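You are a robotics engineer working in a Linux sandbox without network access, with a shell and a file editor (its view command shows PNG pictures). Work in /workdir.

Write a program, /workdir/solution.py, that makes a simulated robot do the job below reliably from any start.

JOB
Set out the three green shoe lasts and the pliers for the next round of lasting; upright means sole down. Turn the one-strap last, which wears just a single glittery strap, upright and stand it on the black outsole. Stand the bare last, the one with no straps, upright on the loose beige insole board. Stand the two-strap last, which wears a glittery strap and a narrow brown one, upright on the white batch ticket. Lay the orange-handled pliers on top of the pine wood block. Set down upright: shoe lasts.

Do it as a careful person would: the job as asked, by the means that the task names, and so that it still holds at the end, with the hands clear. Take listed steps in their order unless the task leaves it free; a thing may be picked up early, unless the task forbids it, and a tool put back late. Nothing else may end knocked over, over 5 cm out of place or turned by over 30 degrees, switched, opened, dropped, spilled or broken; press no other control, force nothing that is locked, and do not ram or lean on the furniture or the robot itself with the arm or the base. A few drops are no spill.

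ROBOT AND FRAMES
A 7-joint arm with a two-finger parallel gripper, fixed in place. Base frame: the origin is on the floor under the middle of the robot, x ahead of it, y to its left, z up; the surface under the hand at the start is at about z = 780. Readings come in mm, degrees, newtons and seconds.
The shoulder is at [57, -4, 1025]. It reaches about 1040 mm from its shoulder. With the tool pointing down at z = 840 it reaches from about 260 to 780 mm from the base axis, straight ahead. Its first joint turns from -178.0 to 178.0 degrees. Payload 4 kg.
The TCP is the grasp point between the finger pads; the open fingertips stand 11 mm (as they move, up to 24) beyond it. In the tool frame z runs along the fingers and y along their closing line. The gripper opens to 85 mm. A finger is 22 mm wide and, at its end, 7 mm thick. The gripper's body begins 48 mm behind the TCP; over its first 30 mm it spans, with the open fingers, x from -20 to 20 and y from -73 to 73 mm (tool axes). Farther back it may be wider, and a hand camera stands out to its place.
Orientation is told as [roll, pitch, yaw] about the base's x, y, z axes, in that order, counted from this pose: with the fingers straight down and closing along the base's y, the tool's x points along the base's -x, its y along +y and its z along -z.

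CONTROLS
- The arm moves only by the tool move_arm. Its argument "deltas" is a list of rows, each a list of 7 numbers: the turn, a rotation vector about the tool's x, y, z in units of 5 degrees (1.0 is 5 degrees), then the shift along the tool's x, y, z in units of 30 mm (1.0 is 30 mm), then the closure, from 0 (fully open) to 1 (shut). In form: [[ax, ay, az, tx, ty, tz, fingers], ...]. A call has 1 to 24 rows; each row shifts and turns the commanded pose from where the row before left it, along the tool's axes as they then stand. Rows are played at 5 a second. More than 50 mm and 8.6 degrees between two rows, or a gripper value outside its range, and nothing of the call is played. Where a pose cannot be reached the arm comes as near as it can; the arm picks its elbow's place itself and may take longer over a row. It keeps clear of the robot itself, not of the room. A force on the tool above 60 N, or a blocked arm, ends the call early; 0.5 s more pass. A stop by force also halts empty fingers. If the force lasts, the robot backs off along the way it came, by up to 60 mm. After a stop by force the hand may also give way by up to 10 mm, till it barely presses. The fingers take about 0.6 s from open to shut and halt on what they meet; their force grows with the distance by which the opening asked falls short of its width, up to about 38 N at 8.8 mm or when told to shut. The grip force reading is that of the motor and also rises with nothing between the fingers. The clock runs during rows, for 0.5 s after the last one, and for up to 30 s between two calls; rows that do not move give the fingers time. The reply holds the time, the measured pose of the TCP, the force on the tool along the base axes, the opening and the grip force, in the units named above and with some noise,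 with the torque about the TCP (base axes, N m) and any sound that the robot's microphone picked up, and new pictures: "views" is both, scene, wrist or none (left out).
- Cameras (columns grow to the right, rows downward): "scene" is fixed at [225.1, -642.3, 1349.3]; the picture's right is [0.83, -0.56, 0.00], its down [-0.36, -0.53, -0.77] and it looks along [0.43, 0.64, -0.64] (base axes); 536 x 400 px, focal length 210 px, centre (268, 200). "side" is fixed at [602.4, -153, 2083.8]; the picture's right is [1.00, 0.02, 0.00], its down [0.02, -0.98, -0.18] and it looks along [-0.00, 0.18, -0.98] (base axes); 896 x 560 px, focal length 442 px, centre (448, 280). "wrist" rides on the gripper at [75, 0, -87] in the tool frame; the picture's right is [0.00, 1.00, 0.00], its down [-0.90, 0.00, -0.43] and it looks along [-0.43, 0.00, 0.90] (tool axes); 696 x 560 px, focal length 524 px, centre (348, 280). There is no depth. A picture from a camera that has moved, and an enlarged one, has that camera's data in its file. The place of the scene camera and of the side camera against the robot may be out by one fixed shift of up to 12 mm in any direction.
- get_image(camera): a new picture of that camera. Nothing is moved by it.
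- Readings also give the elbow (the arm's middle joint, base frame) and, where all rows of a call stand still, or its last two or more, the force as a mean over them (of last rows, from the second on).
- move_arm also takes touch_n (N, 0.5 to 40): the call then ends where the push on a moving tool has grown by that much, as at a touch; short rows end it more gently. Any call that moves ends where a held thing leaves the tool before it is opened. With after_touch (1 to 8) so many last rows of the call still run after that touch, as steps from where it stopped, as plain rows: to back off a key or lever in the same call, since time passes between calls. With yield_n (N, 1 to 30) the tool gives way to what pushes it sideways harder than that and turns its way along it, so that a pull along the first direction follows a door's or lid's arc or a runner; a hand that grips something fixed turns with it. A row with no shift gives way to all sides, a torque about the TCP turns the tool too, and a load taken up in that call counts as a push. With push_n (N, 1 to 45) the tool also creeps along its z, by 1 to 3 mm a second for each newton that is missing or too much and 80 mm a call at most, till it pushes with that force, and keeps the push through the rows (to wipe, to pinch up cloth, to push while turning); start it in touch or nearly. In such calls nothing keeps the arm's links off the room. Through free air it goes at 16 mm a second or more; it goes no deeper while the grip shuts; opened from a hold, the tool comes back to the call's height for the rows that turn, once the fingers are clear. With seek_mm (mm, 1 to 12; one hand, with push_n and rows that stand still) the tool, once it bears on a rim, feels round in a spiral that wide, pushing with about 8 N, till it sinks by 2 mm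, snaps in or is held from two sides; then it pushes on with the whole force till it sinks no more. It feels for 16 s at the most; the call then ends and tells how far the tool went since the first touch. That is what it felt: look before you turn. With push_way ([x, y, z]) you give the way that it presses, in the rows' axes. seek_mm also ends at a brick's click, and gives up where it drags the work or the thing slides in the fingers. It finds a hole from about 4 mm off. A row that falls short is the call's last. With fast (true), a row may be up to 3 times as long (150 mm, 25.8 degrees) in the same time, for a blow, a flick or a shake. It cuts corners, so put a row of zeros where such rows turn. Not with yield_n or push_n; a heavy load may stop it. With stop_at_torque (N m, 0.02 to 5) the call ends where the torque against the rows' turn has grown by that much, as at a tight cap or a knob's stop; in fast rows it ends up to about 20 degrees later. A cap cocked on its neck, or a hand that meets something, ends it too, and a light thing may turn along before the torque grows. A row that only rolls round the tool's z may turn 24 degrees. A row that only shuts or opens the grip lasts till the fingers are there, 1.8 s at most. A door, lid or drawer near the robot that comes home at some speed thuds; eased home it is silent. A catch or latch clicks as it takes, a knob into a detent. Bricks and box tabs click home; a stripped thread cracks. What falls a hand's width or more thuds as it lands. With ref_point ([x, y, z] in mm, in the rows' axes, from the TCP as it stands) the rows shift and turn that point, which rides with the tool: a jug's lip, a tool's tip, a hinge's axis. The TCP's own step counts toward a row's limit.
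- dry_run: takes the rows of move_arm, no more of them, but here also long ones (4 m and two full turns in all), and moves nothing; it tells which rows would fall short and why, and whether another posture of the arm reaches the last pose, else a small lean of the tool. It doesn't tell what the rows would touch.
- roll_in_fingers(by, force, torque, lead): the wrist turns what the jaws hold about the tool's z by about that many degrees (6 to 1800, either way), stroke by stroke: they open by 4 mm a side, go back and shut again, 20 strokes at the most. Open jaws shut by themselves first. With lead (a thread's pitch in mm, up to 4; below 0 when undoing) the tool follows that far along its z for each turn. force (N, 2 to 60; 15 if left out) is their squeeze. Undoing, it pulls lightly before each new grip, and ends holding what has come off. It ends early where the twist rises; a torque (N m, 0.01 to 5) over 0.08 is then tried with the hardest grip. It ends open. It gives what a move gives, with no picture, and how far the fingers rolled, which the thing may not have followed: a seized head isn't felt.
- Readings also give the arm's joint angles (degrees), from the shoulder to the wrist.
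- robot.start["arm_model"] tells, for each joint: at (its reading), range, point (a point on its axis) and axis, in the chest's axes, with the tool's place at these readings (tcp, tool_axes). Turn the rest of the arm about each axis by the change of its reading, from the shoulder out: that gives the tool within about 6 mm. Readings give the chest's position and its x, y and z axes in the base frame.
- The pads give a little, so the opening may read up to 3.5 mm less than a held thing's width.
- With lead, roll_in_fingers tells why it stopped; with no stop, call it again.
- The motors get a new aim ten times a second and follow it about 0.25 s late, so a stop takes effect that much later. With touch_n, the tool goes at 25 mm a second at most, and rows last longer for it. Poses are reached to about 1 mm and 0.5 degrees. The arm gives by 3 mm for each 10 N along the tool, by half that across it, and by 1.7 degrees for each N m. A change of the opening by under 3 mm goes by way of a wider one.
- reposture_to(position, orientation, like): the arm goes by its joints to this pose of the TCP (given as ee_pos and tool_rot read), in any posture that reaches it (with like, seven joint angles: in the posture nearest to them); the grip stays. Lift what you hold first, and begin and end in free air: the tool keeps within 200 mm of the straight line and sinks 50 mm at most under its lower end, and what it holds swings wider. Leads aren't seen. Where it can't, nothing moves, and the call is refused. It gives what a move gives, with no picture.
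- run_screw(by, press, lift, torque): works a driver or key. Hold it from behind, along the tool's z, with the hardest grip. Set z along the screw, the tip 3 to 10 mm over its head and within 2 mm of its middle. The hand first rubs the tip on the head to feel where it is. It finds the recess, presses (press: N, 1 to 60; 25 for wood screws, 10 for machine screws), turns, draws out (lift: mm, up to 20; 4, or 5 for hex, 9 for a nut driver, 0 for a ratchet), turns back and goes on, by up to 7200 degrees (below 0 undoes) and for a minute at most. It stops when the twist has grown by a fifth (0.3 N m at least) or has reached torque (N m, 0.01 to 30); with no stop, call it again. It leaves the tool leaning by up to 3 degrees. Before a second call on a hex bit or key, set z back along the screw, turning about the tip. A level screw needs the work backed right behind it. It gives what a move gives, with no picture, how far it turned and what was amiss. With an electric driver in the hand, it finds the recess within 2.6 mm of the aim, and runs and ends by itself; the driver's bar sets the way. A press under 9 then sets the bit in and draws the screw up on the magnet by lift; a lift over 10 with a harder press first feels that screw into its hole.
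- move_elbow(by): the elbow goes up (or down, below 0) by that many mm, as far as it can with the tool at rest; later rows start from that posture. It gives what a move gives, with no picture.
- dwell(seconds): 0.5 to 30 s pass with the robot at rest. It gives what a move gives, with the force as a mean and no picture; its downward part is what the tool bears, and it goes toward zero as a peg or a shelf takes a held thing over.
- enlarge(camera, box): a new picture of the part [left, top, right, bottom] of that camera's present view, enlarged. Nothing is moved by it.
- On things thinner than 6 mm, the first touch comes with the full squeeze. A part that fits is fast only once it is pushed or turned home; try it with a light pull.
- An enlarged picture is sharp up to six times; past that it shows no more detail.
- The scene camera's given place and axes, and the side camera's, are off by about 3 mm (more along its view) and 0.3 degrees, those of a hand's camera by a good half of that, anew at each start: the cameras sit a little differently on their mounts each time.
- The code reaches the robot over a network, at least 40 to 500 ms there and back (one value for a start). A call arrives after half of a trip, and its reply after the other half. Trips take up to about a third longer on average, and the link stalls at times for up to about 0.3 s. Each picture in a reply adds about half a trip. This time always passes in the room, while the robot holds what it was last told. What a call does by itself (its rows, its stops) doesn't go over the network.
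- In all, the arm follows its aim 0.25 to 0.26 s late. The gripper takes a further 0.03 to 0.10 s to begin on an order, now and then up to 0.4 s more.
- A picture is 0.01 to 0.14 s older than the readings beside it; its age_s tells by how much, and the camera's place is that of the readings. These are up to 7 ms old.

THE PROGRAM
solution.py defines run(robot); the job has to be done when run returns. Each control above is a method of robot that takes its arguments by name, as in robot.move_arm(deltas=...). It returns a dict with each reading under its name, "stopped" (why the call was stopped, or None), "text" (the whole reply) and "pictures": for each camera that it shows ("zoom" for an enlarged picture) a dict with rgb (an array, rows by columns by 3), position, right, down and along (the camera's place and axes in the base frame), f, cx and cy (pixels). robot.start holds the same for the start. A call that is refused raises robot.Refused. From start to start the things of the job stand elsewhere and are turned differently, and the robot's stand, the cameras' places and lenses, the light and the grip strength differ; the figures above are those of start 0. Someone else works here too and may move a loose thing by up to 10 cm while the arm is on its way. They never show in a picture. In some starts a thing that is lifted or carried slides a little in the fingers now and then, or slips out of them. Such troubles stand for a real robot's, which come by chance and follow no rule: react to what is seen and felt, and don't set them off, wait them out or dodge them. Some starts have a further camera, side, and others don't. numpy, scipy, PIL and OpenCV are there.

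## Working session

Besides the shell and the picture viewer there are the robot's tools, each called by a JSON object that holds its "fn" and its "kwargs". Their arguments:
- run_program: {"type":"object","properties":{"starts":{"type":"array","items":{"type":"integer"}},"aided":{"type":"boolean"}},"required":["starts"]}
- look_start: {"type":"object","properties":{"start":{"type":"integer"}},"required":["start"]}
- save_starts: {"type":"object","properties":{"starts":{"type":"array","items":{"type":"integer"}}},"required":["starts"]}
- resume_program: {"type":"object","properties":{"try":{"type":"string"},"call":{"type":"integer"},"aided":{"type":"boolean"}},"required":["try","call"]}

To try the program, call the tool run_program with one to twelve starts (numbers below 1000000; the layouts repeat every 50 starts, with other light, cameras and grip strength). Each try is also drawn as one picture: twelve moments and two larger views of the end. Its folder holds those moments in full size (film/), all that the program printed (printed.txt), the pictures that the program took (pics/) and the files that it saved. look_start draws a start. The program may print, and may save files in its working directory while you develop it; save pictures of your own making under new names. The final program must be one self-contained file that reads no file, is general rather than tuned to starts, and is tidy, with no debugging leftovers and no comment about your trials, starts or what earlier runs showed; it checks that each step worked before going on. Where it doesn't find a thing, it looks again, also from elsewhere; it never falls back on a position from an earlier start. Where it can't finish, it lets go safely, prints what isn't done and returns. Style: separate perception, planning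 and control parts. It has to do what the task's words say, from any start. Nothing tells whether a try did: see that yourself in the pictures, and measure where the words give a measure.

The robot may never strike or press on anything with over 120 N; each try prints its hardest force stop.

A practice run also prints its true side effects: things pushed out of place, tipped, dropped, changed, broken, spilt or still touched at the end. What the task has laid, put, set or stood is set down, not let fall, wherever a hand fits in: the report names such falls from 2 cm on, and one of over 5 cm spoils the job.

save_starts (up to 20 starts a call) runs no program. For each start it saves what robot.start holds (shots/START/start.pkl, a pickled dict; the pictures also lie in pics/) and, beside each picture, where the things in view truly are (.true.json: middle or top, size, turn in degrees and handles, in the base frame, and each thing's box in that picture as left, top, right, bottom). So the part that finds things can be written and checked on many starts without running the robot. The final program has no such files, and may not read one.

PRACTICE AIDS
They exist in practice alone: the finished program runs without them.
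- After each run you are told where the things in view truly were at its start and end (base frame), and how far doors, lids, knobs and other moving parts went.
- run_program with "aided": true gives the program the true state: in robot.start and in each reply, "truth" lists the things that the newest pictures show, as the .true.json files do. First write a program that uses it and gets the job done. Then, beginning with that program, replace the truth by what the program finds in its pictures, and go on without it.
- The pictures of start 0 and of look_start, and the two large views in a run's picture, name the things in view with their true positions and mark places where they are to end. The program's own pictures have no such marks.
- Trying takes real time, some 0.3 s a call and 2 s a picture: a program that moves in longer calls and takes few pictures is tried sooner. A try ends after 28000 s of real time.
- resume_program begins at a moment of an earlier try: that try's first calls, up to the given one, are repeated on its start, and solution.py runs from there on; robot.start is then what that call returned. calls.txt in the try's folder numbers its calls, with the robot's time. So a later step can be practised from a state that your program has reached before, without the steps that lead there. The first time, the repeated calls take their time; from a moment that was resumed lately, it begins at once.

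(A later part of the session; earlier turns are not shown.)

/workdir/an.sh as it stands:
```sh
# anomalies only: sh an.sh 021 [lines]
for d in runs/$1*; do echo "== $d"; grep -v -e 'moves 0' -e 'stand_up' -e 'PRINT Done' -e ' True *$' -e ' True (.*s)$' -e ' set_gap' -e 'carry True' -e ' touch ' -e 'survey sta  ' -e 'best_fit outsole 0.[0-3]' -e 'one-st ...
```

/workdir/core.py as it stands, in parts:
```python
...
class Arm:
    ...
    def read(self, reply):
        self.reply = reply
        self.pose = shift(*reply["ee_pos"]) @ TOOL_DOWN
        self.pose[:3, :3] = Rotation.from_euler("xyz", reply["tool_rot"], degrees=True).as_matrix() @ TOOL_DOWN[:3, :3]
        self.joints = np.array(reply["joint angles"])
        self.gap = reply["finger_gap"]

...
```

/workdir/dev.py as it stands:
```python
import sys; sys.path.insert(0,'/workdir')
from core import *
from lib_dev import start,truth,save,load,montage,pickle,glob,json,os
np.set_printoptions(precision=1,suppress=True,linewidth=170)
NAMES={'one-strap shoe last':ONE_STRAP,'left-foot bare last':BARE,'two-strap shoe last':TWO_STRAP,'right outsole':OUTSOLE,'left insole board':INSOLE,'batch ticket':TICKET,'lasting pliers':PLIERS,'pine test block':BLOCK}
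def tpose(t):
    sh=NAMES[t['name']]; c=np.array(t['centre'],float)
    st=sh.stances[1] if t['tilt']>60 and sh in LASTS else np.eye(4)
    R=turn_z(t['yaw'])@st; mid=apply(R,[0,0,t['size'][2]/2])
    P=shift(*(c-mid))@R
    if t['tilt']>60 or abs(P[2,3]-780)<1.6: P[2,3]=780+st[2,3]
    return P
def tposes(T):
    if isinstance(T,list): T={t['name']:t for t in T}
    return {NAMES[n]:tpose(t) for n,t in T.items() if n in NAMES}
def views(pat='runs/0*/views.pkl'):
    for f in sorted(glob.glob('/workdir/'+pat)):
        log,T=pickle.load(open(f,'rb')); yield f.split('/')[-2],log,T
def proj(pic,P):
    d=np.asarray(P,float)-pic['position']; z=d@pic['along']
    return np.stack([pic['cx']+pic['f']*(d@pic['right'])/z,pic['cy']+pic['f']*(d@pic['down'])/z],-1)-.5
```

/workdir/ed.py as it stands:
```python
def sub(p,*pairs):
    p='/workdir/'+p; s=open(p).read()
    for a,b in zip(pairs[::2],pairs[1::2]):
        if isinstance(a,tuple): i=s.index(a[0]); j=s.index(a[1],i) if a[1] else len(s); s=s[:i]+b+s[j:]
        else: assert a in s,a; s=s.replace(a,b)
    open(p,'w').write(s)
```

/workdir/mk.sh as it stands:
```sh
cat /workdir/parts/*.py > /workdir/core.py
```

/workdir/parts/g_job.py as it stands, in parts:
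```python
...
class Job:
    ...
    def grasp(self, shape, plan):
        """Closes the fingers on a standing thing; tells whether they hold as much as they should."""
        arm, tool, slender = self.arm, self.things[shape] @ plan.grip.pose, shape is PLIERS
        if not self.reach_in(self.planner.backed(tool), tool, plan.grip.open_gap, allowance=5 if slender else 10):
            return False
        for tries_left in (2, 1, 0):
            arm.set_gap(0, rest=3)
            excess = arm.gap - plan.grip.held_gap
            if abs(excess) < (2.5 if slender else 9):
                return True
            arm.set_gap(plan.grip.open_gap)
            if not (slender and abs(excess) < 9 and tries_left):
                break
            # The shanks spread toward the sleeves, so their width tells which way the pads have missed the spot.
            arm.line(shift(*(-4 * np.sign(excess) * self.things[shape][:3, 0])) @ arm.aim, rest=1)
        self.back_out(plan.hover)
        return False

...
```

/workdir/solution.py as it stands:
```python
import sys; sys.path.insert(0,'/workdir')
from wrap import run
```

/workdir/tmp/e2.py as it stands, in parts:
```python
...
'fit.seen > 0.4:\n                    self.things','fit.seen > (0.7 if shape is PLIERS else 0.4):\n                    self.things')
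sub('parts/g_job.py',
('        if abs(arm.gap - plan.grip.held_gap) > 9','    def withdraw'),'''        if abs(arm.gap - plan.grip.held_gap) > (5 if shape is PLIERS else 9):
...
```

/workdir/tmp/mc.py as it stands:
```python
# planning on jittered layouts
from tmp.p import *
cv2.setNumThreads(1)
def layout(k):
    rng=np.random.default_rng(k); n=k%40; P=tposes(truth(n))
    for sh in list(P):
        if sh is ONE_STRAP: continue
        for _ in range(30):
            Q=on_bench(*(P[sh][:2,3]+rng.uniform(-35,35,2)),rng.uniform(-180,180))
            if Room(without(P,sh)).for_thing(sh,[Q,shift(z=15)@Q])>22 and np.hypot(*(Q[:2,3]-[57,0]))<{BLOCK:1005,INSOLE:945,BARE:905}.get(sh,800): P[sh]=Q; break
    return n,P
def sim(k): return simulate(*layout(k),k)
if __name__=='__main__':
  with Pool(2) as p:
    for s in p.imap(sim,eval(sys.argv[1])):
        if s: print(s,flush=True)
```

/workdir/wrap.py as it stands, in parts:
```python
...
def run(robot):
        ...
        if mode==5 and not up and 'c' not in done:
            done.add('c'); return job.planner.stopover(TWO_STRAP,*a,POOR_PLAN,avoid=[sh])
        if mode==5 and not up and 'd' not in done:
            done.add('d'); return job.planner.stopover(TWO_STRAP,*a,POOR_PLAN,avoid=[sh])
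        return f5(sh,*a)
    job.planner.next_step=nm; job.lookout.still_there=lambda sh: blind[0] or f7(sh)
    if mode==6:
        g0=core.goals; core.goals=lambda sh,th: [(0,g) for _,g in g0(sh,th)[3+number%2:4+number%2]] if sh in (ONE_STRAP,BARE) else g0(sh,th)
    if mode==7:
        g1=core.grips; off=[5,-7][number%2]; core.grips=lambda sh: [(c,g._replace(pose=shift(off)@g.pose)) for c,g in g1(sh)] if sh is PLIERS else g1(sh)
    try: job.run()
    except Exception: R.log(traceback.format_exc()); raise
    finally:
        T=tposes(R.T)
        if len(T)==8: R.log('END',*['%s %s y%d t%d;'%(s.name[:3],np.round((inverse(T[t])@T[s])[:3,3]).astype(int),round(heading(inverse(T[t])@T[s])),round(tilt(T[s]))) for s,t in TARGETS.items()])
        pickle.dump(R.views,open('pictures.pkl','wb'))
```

```bash
cd /workdir && sleep 570; tail -n +20 tmp/mc2.txt
```

```text
42 |one r752 a-149->r406 a114 clear two c0 17s
43 |one r752 a-149->r379 a176 clear two c0 17s
44 |one r771 a-165->r307 a137 via c3 |bar r769 a-144->r763 a-37 via c3 18s
48 |pli r691 a-177->r996 a-22 c14 l32 s-2 H 27s
50 |one r752 a-149->r388 a-55 clear two c0 21s
53 |bar r823 a77->r609 a-171 nudge r865 a49 via c7 18s
56 |one r785 a-172->r432 a13 roll c13 |bar r594 a-5->r932 a82 NONE 152s
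58 |bar r856 a-117->r850 a-3 via c11 12s
60 |bar r879 a-48->r711 a-126 via c9 10s
63 |bar r498 a-154->r854 a-67 via c1 c23 l-45 s0 T ASK24 442s
66 |pli r652 a-3->r855 a128 via c0 16s
70 |bar r863 a-95->r543 a9 nudge r870 a-109 nudge r877 a-124 via c12 19s
71 |bar r864 a164->r668 a-17 via c4 c13 l12 s0 H ASK-12 7s
72 |pli r727 a-154->r1000 a-135 c18 l32 s-2 H 49s
76 |one r752 a-149->r371 a-76 clear two c0 29s
77 |pli r693 a-11->r821 a97 via c0 53s
78 |one r734 a-149->r310 a26 clear two c0 40s
80 |bar r827 a-126->r780 a26 via c6 10s
82 |one r752 a-149->r419 a144 clear two c0 19s
83 |one r752 a-149->r401 a-59 clear two c1 17s
87 |bar r891 a-170->r581 a-3 via c4 5s
90 |one r752 a-149->r374 a104 clear two c0 16s
96 |bar r629 a25->r939 a98 NONE 79s
98 |bar r875 a-38->r847 a-88 via c5 c29 l30 s-20 H ASK-24 105s
101 |bar r809 a95->r461 a99 clear two c1 20s
103 |bar r546 a178->r866 a34 via c0 6s
107 |one r763 a-145->r339 a-144 clear two c0 18s
108 |bar r872 a-98->r606 a-70 nudge r879 a-113 nudge r886 a-128 14s
112 |pli r723 a-129->r977 a94 c17 l32 s-2 H 52s
115 |one r752 a-149->r388 a-176 clear two c1 54s
117 |bar r813 a-125->r616 a55 via c3 8s
119 |bar r855 a103->r486 a-59 nudge r869 a132 12s
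120 |bar r830 a-4->r752 a111 via c2 12s
122 |one r752 a-149->r405 a-56 clear two c1 20s
123 |one r752 a-149->r349 a99 clear two c1 20s
124 |bar r762 a-53->r757 a-179 via c2 7s
125 |one r745 a-145->r372 a145 clear two c1 20s
127 |bar r901 a-25->r605 a-167 via c5 6s
129 |one r763 a-145->r379 a139 clear two c2 17s
136 |bar r639 a-154->r917 a-15 via c1 16s
138 |bar r897 a-135->r877 a-98 c40 l40 s-20 H ASK-24 90s
```

```bash
cd /workdir && pkill -f tmp/mc.py; sh mk.sh
```

```text
(no output)
```

{"fn": "run_program", "kwargs": {"starts": [82,132,182,85,135,58], "aided": true}}

```text
start 82: the program ran to its end; ended at 637 s after 171 calls; force stops 0; side effects: none; picture: runs/052_start82/film.png
truly, at the start (base frame, mm): one-strap shoe last middle [767.0, 353.0, 812.0], turned -116.0 degrees; right outsole middle [465.0, 195.0, 782.0], turned 137.0 degrees; left-foot bare last middle [350.0, 737.0, 830.0], turned 149.0 degrees; left insole board middle [271.0, 436.0, 804.0], turned 123.0 degrees; two-strap shoe last middle [475.0, 436.0, 832.0], turned 142.0 degrees; batch ticket middle [602.0, 238.0, 781.0], turned -43.0 degrees; lasting pliers middle [734.0, -154.0, 787.0], turned 55.0 degrees; pine test block middle [1047.0, 6.0, 797.0], turned 132.0 degrees
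truly, at the end (base frame, mm): one-strap shoe last middle [461.0, 185.0, 836.0], turned 138.0 degrees; right outsole middle [465.0, 195.0, 782.0], turned 137.0 degrees; left-foot bare last middle [272.0, 435.0, 834.0], turned 122.0 degrees; left insole board middle [271.0, 436.0, 804.0], turned 123.0 degrees; two-strap shoe last middle [592.0, 246.0, 833.0], turned 137.0 degrees; batch ticket middle [602.0, 238.0, 781.0], turned -43.0 degrees; lasting pliers middle [1009.0, 27.0, 822.0], turned 179.0 degrees; pine test block middle [1047.0, 6.0, 797.0], turned 132.0 degrees; pliers handle middle [1012.0, 14.0, 821.0], turned to 0.0 degrees (shut 0.0, open 32.0); air stapler middle [893.0, -247.0, 801.0], turned 144.0 degrees; stapler trigger middle [915.0, -227.0, 800.0], turned to -0.0 degrees (shut 0.0, open 24.0); safety foot middle [983.0, -188.0, 796.0], slid to -0.0 (shut 0.0, open 5.0); magazine cover middle [935.0, -305.0, 799.0], slid to 0.0 (shut 0.0, open 105.0); air coupler middle [828.0, -344.0, 800.0], turned 144.0 degrees; staple carton middle [971.0, -328.0, 791.0], turned -102.0 degrees
truly, parts that move: pliers handle turns from 0 (shut) to 32 (open) degrees: 1.5 at the start, -0 to 1.5 on the way, 0 at the end; stapler trigger turns from 0 (shut) to 24 (open) degrees: -0 at the start, -0 to -0 on the way, -0 at the end; magazine cover slides from 0 (shut) to 105 (open) mm: 0 at the start, 0 to 0 on the way, 0 at the end; safety foot slides from 0 (shut) to 5 (open) mm: -0 at the start, -0 to -0 on the way, -0 at the end; staple carton flap turns from 0 (shut) to 88 (open) degrees: 86 at the start, 86 to 86 on the way, 86 at the end
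Done: the three lasts and the pliers are set out.

start 132: the program ran to its end; ended at 488 s after 154 calls; force stops 0; side effects: none; picture: runs/052_start132/film.png
truly, at the start (base frame, mm): one-strap shoe last middle [766.0, 353.0, 812.0], turned -116.0 degrees; right outsole middle [465.0, 195.0, 782.0], turned 137.0 degrees; left-foot bare last middle [349.0, 737.0, 830.0], turned 149.0 degrees; left insole board middle [271.0, 436.0, 804.0], turned 123.0 degrees; two-strap shoe last middle [475.0, 436.0, 832.0], turned 142.0 degrees; batch ticket middle [602.0, 238.0, 781.0], turned -43.0 degrees; lasting pliers middle [734.0, -153.0, 787.0], turned 55.0 degrees; pine test block middle [1047.0, 7.0, 797.0], turned 132.0 degrees; pliers handle middle [720.0, -148.0, 786.0], turned to 1.5 degrees (shut 0.0, open 32.0)
truly, at the end (base frame, mm): one-strap shoe last middle [465.0, 195.0, 836.0], turned 138.0 degrees; right outsole middle [465.0, 195.0, 782.0], turned 137.0 degrees; left-foot bare last middle [274.0, 438.0, 835.0], turned 122.0 degrees; left insole board middle [271.0, 436.0, 804.0], turned 123.0 degrees; two-strap shoe last middle [595.0, 247.0, 833.0], turned 136.0 degrees; batch ticket middle [602.0, 238.0, 781.0], turned -43.0 degrees; lasting pliers middle [1016.0, 29.0, 822.0], turned 178.0 degrees; pine test block middle [1047.0, 7.0, 797.0], turned 132.0 degrees; pliers handle middle [1019.0, 16.0, 821.0], turned to 0.0 degrees (shut 0.0, open 32.0); air stapler middle [894.0, -247.0, 801.0], turned 144.0 degrees; safety foot middle [983.0, -187.0, 796.0], slid to -0.0 (shut 0.0, open 5.0); magazine cover middle [935.0, -305.0, 799.0], slid to 0.0 (shut 0.0, open 105.0); air coupler middle [828.0, -344.0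, 800.0], turned 144.0 degrees; staple carton middle [972.0, -328.0, 791.0], turned -102.0 degrees
truly, parts that move: pliers handle turns from 0 (shut) to 32 (open) degrees: 1.5 at the start, -0 to 1.5 on the way, 0 at the end; magazine cover slides from 0 (shut) to 105 (open) mm: 0 at the start, 0 to 0 on the way, 0 at the end; stapler trigger turns from 0 (shut) to 24 (open) degrees: -0 at the start, -0 to -0 on the way, -0 at the end; staple carton flap turns from 0 (shut) to 88 (open) degrees: 86 at the start, 86 to 86 on the way, 86 at the end; stand pin turns from 0 (shut) to 360 (open) degrees: 0 at the start, 0 to 0 on the way, 0 at the end; safety foot slides from 0 (shut) to 5 (open) mm: -0 at the start, -0 to -0 on the way, -0 at the end
Done: the three lasts and the pliers are set out.

start 182: the program ran to its end; ended at 486 s after 155 calls; force stops 0; side effects: none; picture: runs/052_start182/film.png
truly, at the start (base frame, mm): one-strap shoe last middle [766.0, 353.0, 812.0], turned -116.0 degrees; right outsole middle [465.0, 195.0, 782.0], turned 137.0 degrees; left-foot bare last middle [349.0, 737.0, 830.0], turned 149.0 degrees; left insole board middle [271.0, 436.0, 804.0], turned 123.0 degrees; two-strap shoe last middle [475.0, 436.0, 832.0], turned 142.0 degrees; batch ticket middle [602.0, 238.0, 781.0], turned -43.0 degrees; lasting pliers middle [734.0, -153.0, 787.0], turned 55.0 degrees; pine test block middle [1047.0, 7.0, 797.0], turned 132.0 degrees; pliers handle middle [720.0, -148.0, 786.0], turned to 1.5 degrees (shut 0.0, open 32.0)
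truly, at the end (base frame, mm): one-strap shoe last middle [467.0, 193.0, 836.0], turned 137.0 degrees; right outsole middle [465.0, 195.0, 782.0], turned 137.0 degrees; left-foot bare last middle [276.0, 436.0, 834.0], turned 123.0 degrees; left insole board middle [271.0, 436.0, 804.0], turned 123.0 degrees; two-strap shoe last middle [595.0, 249.0, 833.0], turned 137.0 degrees; batch ticket middle [602.0, 238.0, 781.0], turned -43.0 degrees; lasting pliers middle [1016.0, 29.0, 822.0], turned 179.0 degrees; pine test block middle [1047.0, 7.0, 797.0], turned 132.0 degrees; pliers handle middle [1019.0, 16.0, 821.0], turned to 0.0 degrees (shut 0.0, open 32.0); air stapler middle [894.0, -247.0, 801.0], turned 144.0 degrees; safety foot middle [983.0, -187.0, 796.0], slid to -0.0 (shut 0.0, open 5.0); magazine cover middle [935.0, -305.0, 799.0], slid to 0.0 (shut 0.0, open 105.0); air coupler middle [828.0, -344.0, 800.0], turned 144.0 degrees; staple carton middle [972.0, -328.0, 791.0], turned -102.0 degrees
truly, parts that move: pliers handle turns from 0 (shut) to 32 (open) degrees: 1.5 at the start, -0 to 1.5 on the way, 0 at the end; magazine cover slides from 0 (shut) to 105 (open) mm: 0 at the start, 0 to 0 on the way, 0 at the end; safety foot slides from 0 (shut) to 5 (open) mm: -0 at the start, -0 to -0 on the way, -0 at the end; stapler trigger turns from 0 (shut) to 24 (open) degrees: -0 at the start, -0 to -0 on the way, -0 at the end; staple carton flap turns from 0 (shut) to 88 (open) degrees: 86 at the start, 86 to 86 on the way, 86 at the end; stand pin turns from 0 (shut) to 360 (open) degrees: 0 at the start, 0 to 0 on the way, 0 at the end
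Done: the three lasts and the pliers are set out.

start 85: the program ran to its end; ended at 433 s after 134 calls; force stops 0; side effects: none; picture: runs/052_start85/film.png
truly, at the start (base frame, mm): one-strap shoe last middle [731.0, 389.0, 812.0], turned -116.0 degrees; right outsole middle [337.0, 279.0, 782.0], turned 85.0 degrees; left-foot bare last middle [395.0, 656.0, 830.0], turned 160.0 degrees; left insole board middle [153.0, 427.0, 804.0], turned -175.0 degrees; two-strap shoe last middle [536.0, 454.0, 832.0], turned 57.0 degrees; batch ticket middle [510.0, 176.0, 781.0], turned -10.0 degrees; lasting pliers middle [589.0, -97.0, 787.0], turned -39.0 degrees; pine test block middle [1022.0, 95.0, 797.0], turned 126.0 degrees
truly, at the end (base frame, mm): one-strap shoe last middle [332.0, 275.0, 836.0], turned 86.0 degrees; right outsole middle [337.0, 279.0, 782.0], turned 85.0 degrees; left-foot bare last middle [154.0, 428.0, 834.0], turned -176.0 degrees; left insole board middle [153.0, 427.0, 804.0], turned -175.0 degrees; two-strap shoe last middle [519.0, 172.0, 833.0], turned -11.0 degrees; batch ticket middle [511.0, 175.0, 781.0], turned -10.0 degrees; lasting pliers middle [991.0, 119.0, 821.0], turned -173.0 degrees; pine test block middle [1022.0, 95.0, 797.0], turned 126.0 degrees; pliers handle middle [996.0, 106.0, 821.0], turned to -0.0 degrees (shut 0.0, open 32.0); air stapler middle [858.0, -211.0, 801.0], turned 144.0 degrees; safety foot middle [948.0, -152.0, 796.0], slid to -0.0 (shut 0.0, open 5.0); stapler trigger middle [879.0, -191.0, 800.0], turned to -0.0 degrees (shut 0.0, open 24.0); magazine cover middle [900.0, -270.0, 799.0], slid to 0.0 (shut 0.0, open 105.0)
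truly, parts that move: pliers handle turns from 0 (shut) to 32 (open) degrees: 1.5 at the start, -0 to 1.5 on the way, -0 at the end; safety foot slides from 0 (shut) to 5 (open) mm: -0 at the start, -0 to -0 on the way, -0 at the end; stapler trigger turns from 0 (shut) to 24 (open) degrees: -0 at the start, -0 to -0 on the way, -0 at the end; magazine cover slides from 0 (shut) to 105 (open) mm: 0 at the start, 0 to 0 on the way, 0 at the end; staple carton flap turns from 0 (shut) to 88 (open) degrees: 86 at the start, 86 to 86 on the way, 86 at the end; stand pin turns from 0 (shut) to 360 (open) degrees: 0 at the start, 0 to 0 on the way, 0 at the end; stand wing screw turns from 0 (shut) to 180 (open) degrees: 0 at the start, 0 to 0 on the way, 0 at the end
Done: the three lasts and the pliers are set out.

start 135: the program ran to its end; ended at 444 s after 132 calls; force stops 0; side effects: none; picture: runs/052_start135/film.png
truly, at the start (base frame, mm): one-strap shoe last middle [731.0, 389.0, 812.0], turned -116.0 degrees; right outsole middle [337.0, 279.0, 782.0], turned 85.0 degrees; left-foot bare last middle [395.0, 656.0, 830.0], turned 160.0 degrees; left insole board middle [153.0, 427.0, 804.0], turned -175.0 degrees; two-strap shoe last middle [536.0, 454.0, 832.0], turned 57.0 degrees; batch ticket middle [510.0, 176.0, 781.0], turned -10.0 degrees; lasting pliers middle [589.0, -97.0, 787.0], turned -39.0 degrees; pine test block middle [1022.0, 95.0, 797.0], turned 126.0 degrees; pliers handle middle [595.0, -83.0, 786.0], turned to 1.5 degrees (shut 0.0, open 32.0)
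truly, at the end (base frame, mm): one-strap shoe last middle [340.0, 276.0, 836.0], turned 86.0 degrees; right outsole middle [337.0, 279.0, 782.0], turned 85.0 degrees; left-foot bare last middle [154.0, 428.0, 834.0], turned -176.0 degrees; left insole board middle [153.0, 427.0, 804.0], turned -175.0 degrees; two-strap shoe last middle [524.0, 176.0, 833.0], turned -10.0 degrees; batch ticket middle [511.0, 176.0, 781.0], turned -10.0 degrees; lasting pliers middle [996.0, 114.0, 821.0], turned -175.0 degrees; pine test block middle [1022.0, 95.0, 797.0], turned 126.0 degrees; pliers handle middle [1000.0, 102.0, 821.0], turned to -0.0 degrees (shut 0.0, open 32.0); air stapler middle [858.0, -211.0, 801.0], turned 144.0 degrees; safety foot middle [948.0, -152.0, 796.0], slid to -0.0 (shut 0.0, open 5.0); stapler trigger middle [879.0, -191.0, 800.0], turned to -0.0 degrees (shut 0.0, open 24.0); magazine cover middle [900.0, -270.0, 799.0], slid to 0.0 (shut 0.0, open 105.0)
truly, parts that move: pliers handle turns from 0 (shut) to 32 (open) degrees: 1.5 at the start, -0 to 1.5 on the way, -0 at the end; stapler trigger turns from 0 (shut) to 24 (open) degrees: -0 at the start, -0 to -0 on the way, -0 at the end; magazine cover slides from 0 (shut) to 105 (open) mm: 0 at the start, 0 to 0 on the way, 0 at the end; safety foot slides from 0 (shut) to 5 (open) mm: -0 at the start, -0 to -0 on the way, -0 at the end; staple carton flap turns from 0 (shut) to 88 (open) degrees: 86 at the start, 86 to 86 on the way, 86 at the end; stand pin turns from 0 (shut) to 360 (open) degrees: 0 at the start, 0 to 0 on the way, 0 at the end; stand wing screw turns from 0 (shut) to 180 (open) degrees: 0 at the start, 0 to 0 on the way, 0 at the end
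Done: the three lasts and the pliers are set out.

start 58: the program ran to its end; ended at 451 s after 153 calls; force stops 0; side effects: none; picture: runs/052_start58/film.png
truly, at the start (base frame, mm): one-strap shoe last middle [766.0, 424.0, 812.0], turned -116.0 degrees; right outsole middle [444.0, 117.0, 782.0], turned -45.0 degrees; left-foot bare last middle [319.0, 751.0, 830.0], turned 126.0 degrees; left insole board middle [138.0, 558.0, 804.0], turned -10.0 degrees; two-strap shoe last middle [579.0, 573.0, 832.0], turned 41.0 degrees; batch ticket middle [549.0, 224.0, 781.0], turned -38.0 degrees; lasting pliers middle [729.0, 69.0, 787.0], turned -45.0 degrees; pine test block middle [1020.0, 162.0, 797.0], turned 5.0 degrees
truly, at the end (base frame, mm): one-strap shoe last middle [442.0, 115.0, 836.0], turned -45.0 degrees; right outsole middle [444.0, 117.0, 782.0], turned -45.0 degrees; left-foot bare last middle [138.0, 557.0, 834.0], turned -11.0 degrees; left insole board middle [138.0, 558.0, 804.0], turned -10.0 degrees; two-strap shoe last middle [539.0, 229.0, 833.0], turned 142.0 degrees; batch ticket middle [549.0, 224.0, 781.0], turned -38.0 degrees; lasting pliers middle [981.0, 157.0, 822.0], turned -174.0 degrees; pine test block middle [1020.0, 162.0, 797.0], turned 5.0 degrees; pliers handle middle [985.0, 144.0, 821.0], turned to 0.0 degrees (shut 0.0, open 32.0); air stapler middle [894.0, -176.0, 801.0], turned 144.0 degrees; stapler trigger middle [915.0, -156.0, 800.0], turned to -0.0 degrees (shut 0.0, open 24.0); safety foot middle [983.0, -117.0, 796.0], slid to -0.0 (shut 0.0, open 5.0); magazine cover middle [935.0, -234.0, 799.0], slid to 0.0 (shut 0.0, open 105.0)
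truly, parts that move: pliers handle turns from 0 (shut) to 32 (open) degrees: 1.5 at the start, -0 to 1.5 on the way, 0 at the end; safety foot slides from 0 (shut) to 5 (open) mm: -0 at the start, -0 to -0 on the way, -0 at the end; stapler trigger turns from 0 (shut) to 24 (open) degrees: -0 at the start, -0 to -0 on the way, -0 at the end; magazine cover slides from 0 (shut) to 105 (open) mm: 0 at the start, 0 to 0 on the way, 0 at the end; staple carton flap turns from 0 (shut) to 88 (open) degrees: 86 at the start, 86 to 86 on the way, 86 at the end
Done: the three lasts and the pliers are set out.
```

```bash
cd /workdir && sh an.sh 052 14; for d in runs/052*; do echo $d; awk '/approach pliers/{p=1} p&&!/moves 0/' $d/log.txt | cut -c1-125 | grep -v -e PRINT -e END; done
```

```text
== runs/052_start132
144 452 set_out pliers moves 2 (181s)
154 488 END one [0 0 4] y1 t0; bar [ 0 -4  5] y-1 t0; two [-11   2   0] y179 t0; pli [37  8 35] y46 t0;
== runs/052_start135
132 444 END one [-3 -3  4] y1 t0; bar [-1 -1  4] y-1 t0; two [13  2  0] y0 t0; pli [31 10 34] y59 t0;
== runs/052_start182
145 461 set_out pliers moves 2 (135s)
155 486 END one [-3  0  4] y0 t0; bar [-3 -4  4] y0 t0; two [-13   3   0] y180 t0; pli [37  8 35] y47 t0;
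== runs/052_start58
  2   6   OUT OF REACH [437, -212, 1152] [-175, -37, -85, 68, -49, 115, -40]
  2   6   drift 185 68.4
  5   8   OUT OF REACH [437, -213, 1153] [-175, -35, -88, 68, -47, 113, -40]
  5   8   drift 387 140.8
  7  18   reposture
  7  18   drift 387 140.8
144 413 best_fit pliers 0.52 seen 0.65 [979 155 815] y-175 t0 d9 (5s)
144 413 set_out pliers moves 2 (23s)
153 450 END one [ 0 -3  4] y0 t0; bar [ 0 -1  4] y-1 t0; two [-11  -2   0] y180 t0; pli [-39  -2  35] y-179 t0;
== runs/052_start82
 23  80 survey bar err [-1.9  6.   0. ] 1; two err [1.3 5.8 0. ] 0; one err [ 5.3  1.7 -4] 1; sta ; ins err [-2.   5.9  0. ] 0; pin err [3.3 4.5 0. ] 
 25 106 locate one [715 372 822] y-115 t103 err [ 5.3  1.7 -4] 1 
 38 141 locate one [676 352 780] y-115 t0 err [ 4.8 -1.7  0. ] 0 
 40 145 locate outsole [459 191 780] y137 t0 err [1.3 6.1 0. ] 0 
 59 201 best_fit one 0.93 seen 1.00 [455 182 780] y138 t0 d8 
 59 201 locate one [455 182 780] y138 t0 err [ 2.7  5.6 -4] 0 
 61 208 locate bare last [348 730 780] y150 t0 err [-1.6  6.4  0. ] 1 
 63 211 locate insole board [268 430 780] y123 t0 err [-3.1  4.5  0. ] 0 
 78 255 locate bare last [269 430 780] y123 t0 err [-2.5  4.6 -4. ] 1 
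 80 259 locate two [470 432 780] y142 t0 err [1.4 5.8 0. ] 0 
 82 263 locate batch ticket [597 235 780] y-43 t0 err [-1.9 -5.2  0. ] 0 
 96 302 locate two [586 243 780] y137 t0 err [2.2 6.2 0. ] 0 
 98 308 locate pliers [727 -152 780] y55 t0 err [-2.7  6.3 -0. ] 0 
100 313 locate pine block [1040 5 780] y132 t0 err [4.5 5.1 0. ] 0 
== runs/052_start85
125 399 best_fit pliers 0.66 seen 0.65 [986 120 815] y-174 t0 d12 
134 432 END one [-4  5  4] y1 t0; bar [-1 -1  4] y-1 t0; two [ 8 -2  0] y-1 t0; pli [38 11 34] y61 t0;
runs/052_start132
106 325 approach pliers l0 s0 H Transfer c0 True
110 335 set_gap 39 F29 
112 344 carry True gap 39 f-3.5 
114 347   touch [698.2, -21.7, 803.5] [0.5, -0.4, -1.8] 38.7 [([702.0, 1.0, 787.0], 0)]
127 404 approach pliers l24 s-1 H Transfer c18 True
131 415 set_gap 39 F29 
135 432 carry True gap 39 f-3.9 
137 438   touch [1023.2, 26.0, 842.5] [-0.4, 0.3, 0.3] 37.1 [([1016.0, 29.0, 822.0], 1)]
144 452 set_out pliers moves 2 ====== (181s)
runs/052_start135
105 356 approach pliers l24 s-1 H Transfer c17 True
109 368 set_gap 39 F33 
116 397 carry True gap 39 f-3.6 
118 404   touch [1005.2, 112.0, 842.7] [0.4, 0.4, 0.0] 36.4 [([996.0, 114.0, 822.0], 4)]
123 417 set_out pliers moves 1 ====== (119s)
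runs/052_start182
107 334 approach pliers l0 s0 H Transfer c0 True
111 345 set_gap 40 F24 
113 353 carry True gap 40 f-3.6 
115 357   touch [698.0, -23.2, 802.6] [0.0, 0.0, -2.1] 39.5 [([701.0, -2.0, 787.0], 0)]
128 412 approach pliers l24 s-1 H Transfer c17 True
132 423 set_gap 39 F22 
136 441 carry True gap 38 f-2.8 
138 447   touch [1023.5, 26.0, 842.7] [0.5, -0.2, -0.6] 36.7 [([1016.0, 29.0, 822.0], 0)]
145 461 set_out pliers moves 2 ====== (135s)
runs/052_start58
110 318 approach pliers l0 s0 T Transfer c0 True
114 329 set_gap 38 F42 
116 335 carry True gap 38 f-2.6 
118 339   touch [690.4, 20.5, 802.9] [-1.0, -0.3, -1.4] 38.3 [([699.0, -1.0, 787.0], 0)]
127 363 approach pliers l24 s-1 H Transfer c8 True
131 374 set_gap 39 F42 
136 395 carry True gap 38 f-3.8 
138 401   touch [988.6, 154.6, 842.6] [-0.1, 0.5, 0.7] 36.9 [([981.0, 157.0, 823.0], 2)]
144 413 best_fit pliers 0.52 seen 0.65 [979 155 815] y-175 t0 d9 (5s)
144 413 set_out pliers moves 2 ====== (23s)
runs/052_start82
105 354 approach pliers l0 s0 H Transfer c0 False
108 363 locate pliers [727 -152 780] y55 t0 err [-2.7  6.2 -0. ] 0 
110 367 locate pine block [1040 4 780] y134 t0 err [3.3 5.4 0. ] 2 
113 406 approach pliers l0 s0 H Transfer c0 True
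117 418 set_gap 37 F36 
119 427 carry True gap 37 f-3.7 
121 431   touch [699.1, -23.3, 803.0] [0.0, 0.2, -2.8] 37.2 [([703.0, 3.0, 787.0], 0)]
127 445 locate pliers [697 3 780] y91 t0 err [0.5 5.6 0. ] 0 
129 449 locate pine block [1041 4 780] y133 t0 err [3.1 5.  0. ] 1 
134 490 approach pliers l24 s-1 H Transfer c15 False
137 499 locate pliers [697 2 780] y91 t0 err [0.  5.5 0. ] 0 
139 503 locate pine block [1041 5 780] y134 t0 err [3.5 4.7 0. ] 2 
144 544 approach pliers l24 s-1 H Transfer c15 True
148 556 set_gap 38 F36 
152 574 carry True gap 38 f-1.9 
154 581   touch [1017.2, 24.5, 841.9] [-0.8, 0.1, 0.4] 36.7 [([1010.0, 28.0, 822.0], 1)]
161 596 best_fit pliers 0.63 seen 0.62 [1003 26 815] y178 t0 d14 (5s)
161 596 locate pliers [1003 26 815] y178 t0 err [5.5 0.5 0. ] 1 (6s)
161 596 set_out pliers moves 4 ====== (360s)
164 609 locate one-strap last [455 183 780] y138 t0 err [ 3.   5.2 -4.5] 0 
166 615 locate bare last [269 430 780] y122 t0 err [-2.5  4.8 -4. ] 0 
168 620 locate two-strap last [586 243 780] y137 t0 err [2.  5.8 0. ] 0 
170 627 locate pliers [1002 25 815] y177 t0 err [7.  1.2 0. ] 2 (6s)
runs/052_start85
105 340 approach pliers l24 s-1 H Transfer c16 True
109 352 set_gap 38 F28 
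116 380 carry True gap 38 f-3.6 
118 387   touch [1000.1, 116.8, 840.9] [-0.1, 0.1, -0.3] 36.4 [([991.0, 119.0, 822.0], 3)]
125 399 best_fit pliers 0.66 seen 0.65 [986 120 815] y-174 t0 d12 
125 399 set_out pliers moves 1 ====== (123s)
```

```bash
cd /workdir && cat > tmp/e.py <<'EOF'
from ed import sub
sub('wrap.py',"    if mode==7:\n        g1=core.grips; off=[5,-7][number%2];","    if os.path.exists('/workdir/tmp/off.txt'):\n        g1=core.grips; off=float(open('/workdir/tmp/off.txt').read());")
EOF
./py tmp/e.py; echo 10 > tmp/off.txt; grep "two-strap last moves 1" runs/051_start6006/log.txt
```

```text
 97 270 set_out two-strap last moves 1 ====== 
```

{"fn": "resume_program", "kwargs": {"try": "051_start6006", "call": 97, "aided": true}}

```text
start 6006: the program ran to its end; ended at 1963 s after 807 calls; force stops 0; side effects: none; picture: runs/053_start6006/film.png
truly, at the start (base frame, mm): one-strap shoe last middle [742.0, -293.0, 812.0], turned -161.0 degrees; right outsole middle [313.0, -272.0, 782.0], turned -81.0 degrees; left-foot bare last middle [652.0, 320.0, 830.0], turned 100.0 degrees; left insole board middle [401.0, 184.0, 804.0], turned 42.0 degrees; two-strap shoe last middle [668.0, -17.0, 832.0], turned 66.0 degrees; batch ticket middle [459.0, -308.0, 781.0], turned 36.0 degrees; lasting pliers middle [350.0, -578.0, 787.0], turned 22.0 degrees; pine test block middle [679.0, -492.0, 797.0], turned -114.0 degrees
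truly, at the end (base frame, mm): one-strap shoe last middle [304.0, -270.0, 836.0], turned -105.0 degrees; right outsole middle [313.0, -272.0, 782.0], turned -81.0 degrees; left-foot bare last middle [408.0, 174.0, 836.0], turned 17.0 degrees; left insole board middle [402.0, 184.0, 804.0], turned 42.0 degrees; two-strap shoe last middle [449.0, -315.0, 833.0], turned -145.0 degrees; batch ticket middle [459.0, -309.0, 781.0], turned 36.0 degrees; lasting pliers middle [678.0, -480.0, 822.0], turned 98.0 degrees; pine test block middle [679.0, -492.0, 797.0], turned -114.0 degrees; pliers handle middle [665.0, -485.0, 821.0], turned to 0.0 degrees (shut 0.0, open 32.0)
truly, parts that move: pliers handle turns from 0 (shut) to 32 (open) degrees: 1.5 at the start, -0 to 1.5 on the way, 0 at the end; stapler trigger turns from 0 (shut) to 24 (open) degrees: -0 at the start, -0 to -0 on the way, -0 at the end; safety foot slides from 0 (shut) to 5 (open) mm: -0 at the start, -0 to -0 on the way, -0 at the end; direction switch turns from 0 (shut) to 90 (open) degrees: 0 at the start, 0 to 0 on the way, 0 at the end; belt speed dial turns from -50 (shut) to 110 (open) degrees: 30 at the start, 30 to 30 on the way, 30 at the end; power switch turns from 0 (shut) to 90 (open) degrees: 90 at the start, 90 to 90 on the way, 90 at the end; red stop button slides from 0 (shut) to 4 (open) mm: -0 at the start, -0 to -0 on the way, -0 at the end; green start button slides from 0 (shut) to 4 (open) mm: -0 at the start, -0 to -0 on the way, -0 at the end
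Not done: the one-strap last on the outsole, as the outsole cannot be found.
Not done: the bare last on the insole board, as the insole board cannot be found.
Not done: the two-strap last on the batch ticket, as the batch ticket cannot be found.
```

```bash
cd /workdir && grep -A9 "approach pliers" runs/053_start6006/log.txt | cut -c1-140 | head -30; rm tmp/off.txt
```

```text
431 1194 approach pliers l16 s-1 H Transfer c2 True
435 1204 set_gap 48 F33 
445 1225 approach pliers l16 s-1 T Transfer c2 True
449 1235 set_gap 47 F33 
452 1240 set_gap 46 F33 
455 1244 set_gap 39 F32 
459 1260 carry True gap 39 f-3.3 
461 1265   touch [676.6, -495.0, 840.9] [0.2, -0.1, -1.1] 38.9 [([678.0, -480.0, 822.0], 1)]
466 1274 set_out pliers moves 2 ====== (12s)
517 1390   OUT OF REACH [-27.6, 235.7, 1064.8] [50.8, 0.7, -32.1, 108.5, -21.5, 85.7, 114.9]
517 1390   drift 14 1.1
519 1392   OUT OF REACH [-27.8, 235.7, 1064.7] [50.9, 0.8, -32.2, 108.4, -21.4, 85.7, 115.0]
```

```bash
cd /workdir && cat > tmp/e.py <<'EOF'
from ed import sub
sub('parts/g_job.py','slender and abs(excess) < 9 and tries_left','slender and abs(excess) < 13 and tries_left')
EOF
./py tmp/e.py; cat parts/*.py > solution.py; cp solution.py tmp/solution_v3.py; awk 'length>120{print FILENAME": "FNR}' solution.py; python -m pyflakes solution.py 2>&1 | head; PYTHONPATH=/workdir:$PYTHONPATH python -c "import solution"
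```

```text
python3.13: No module named pyflakes
```

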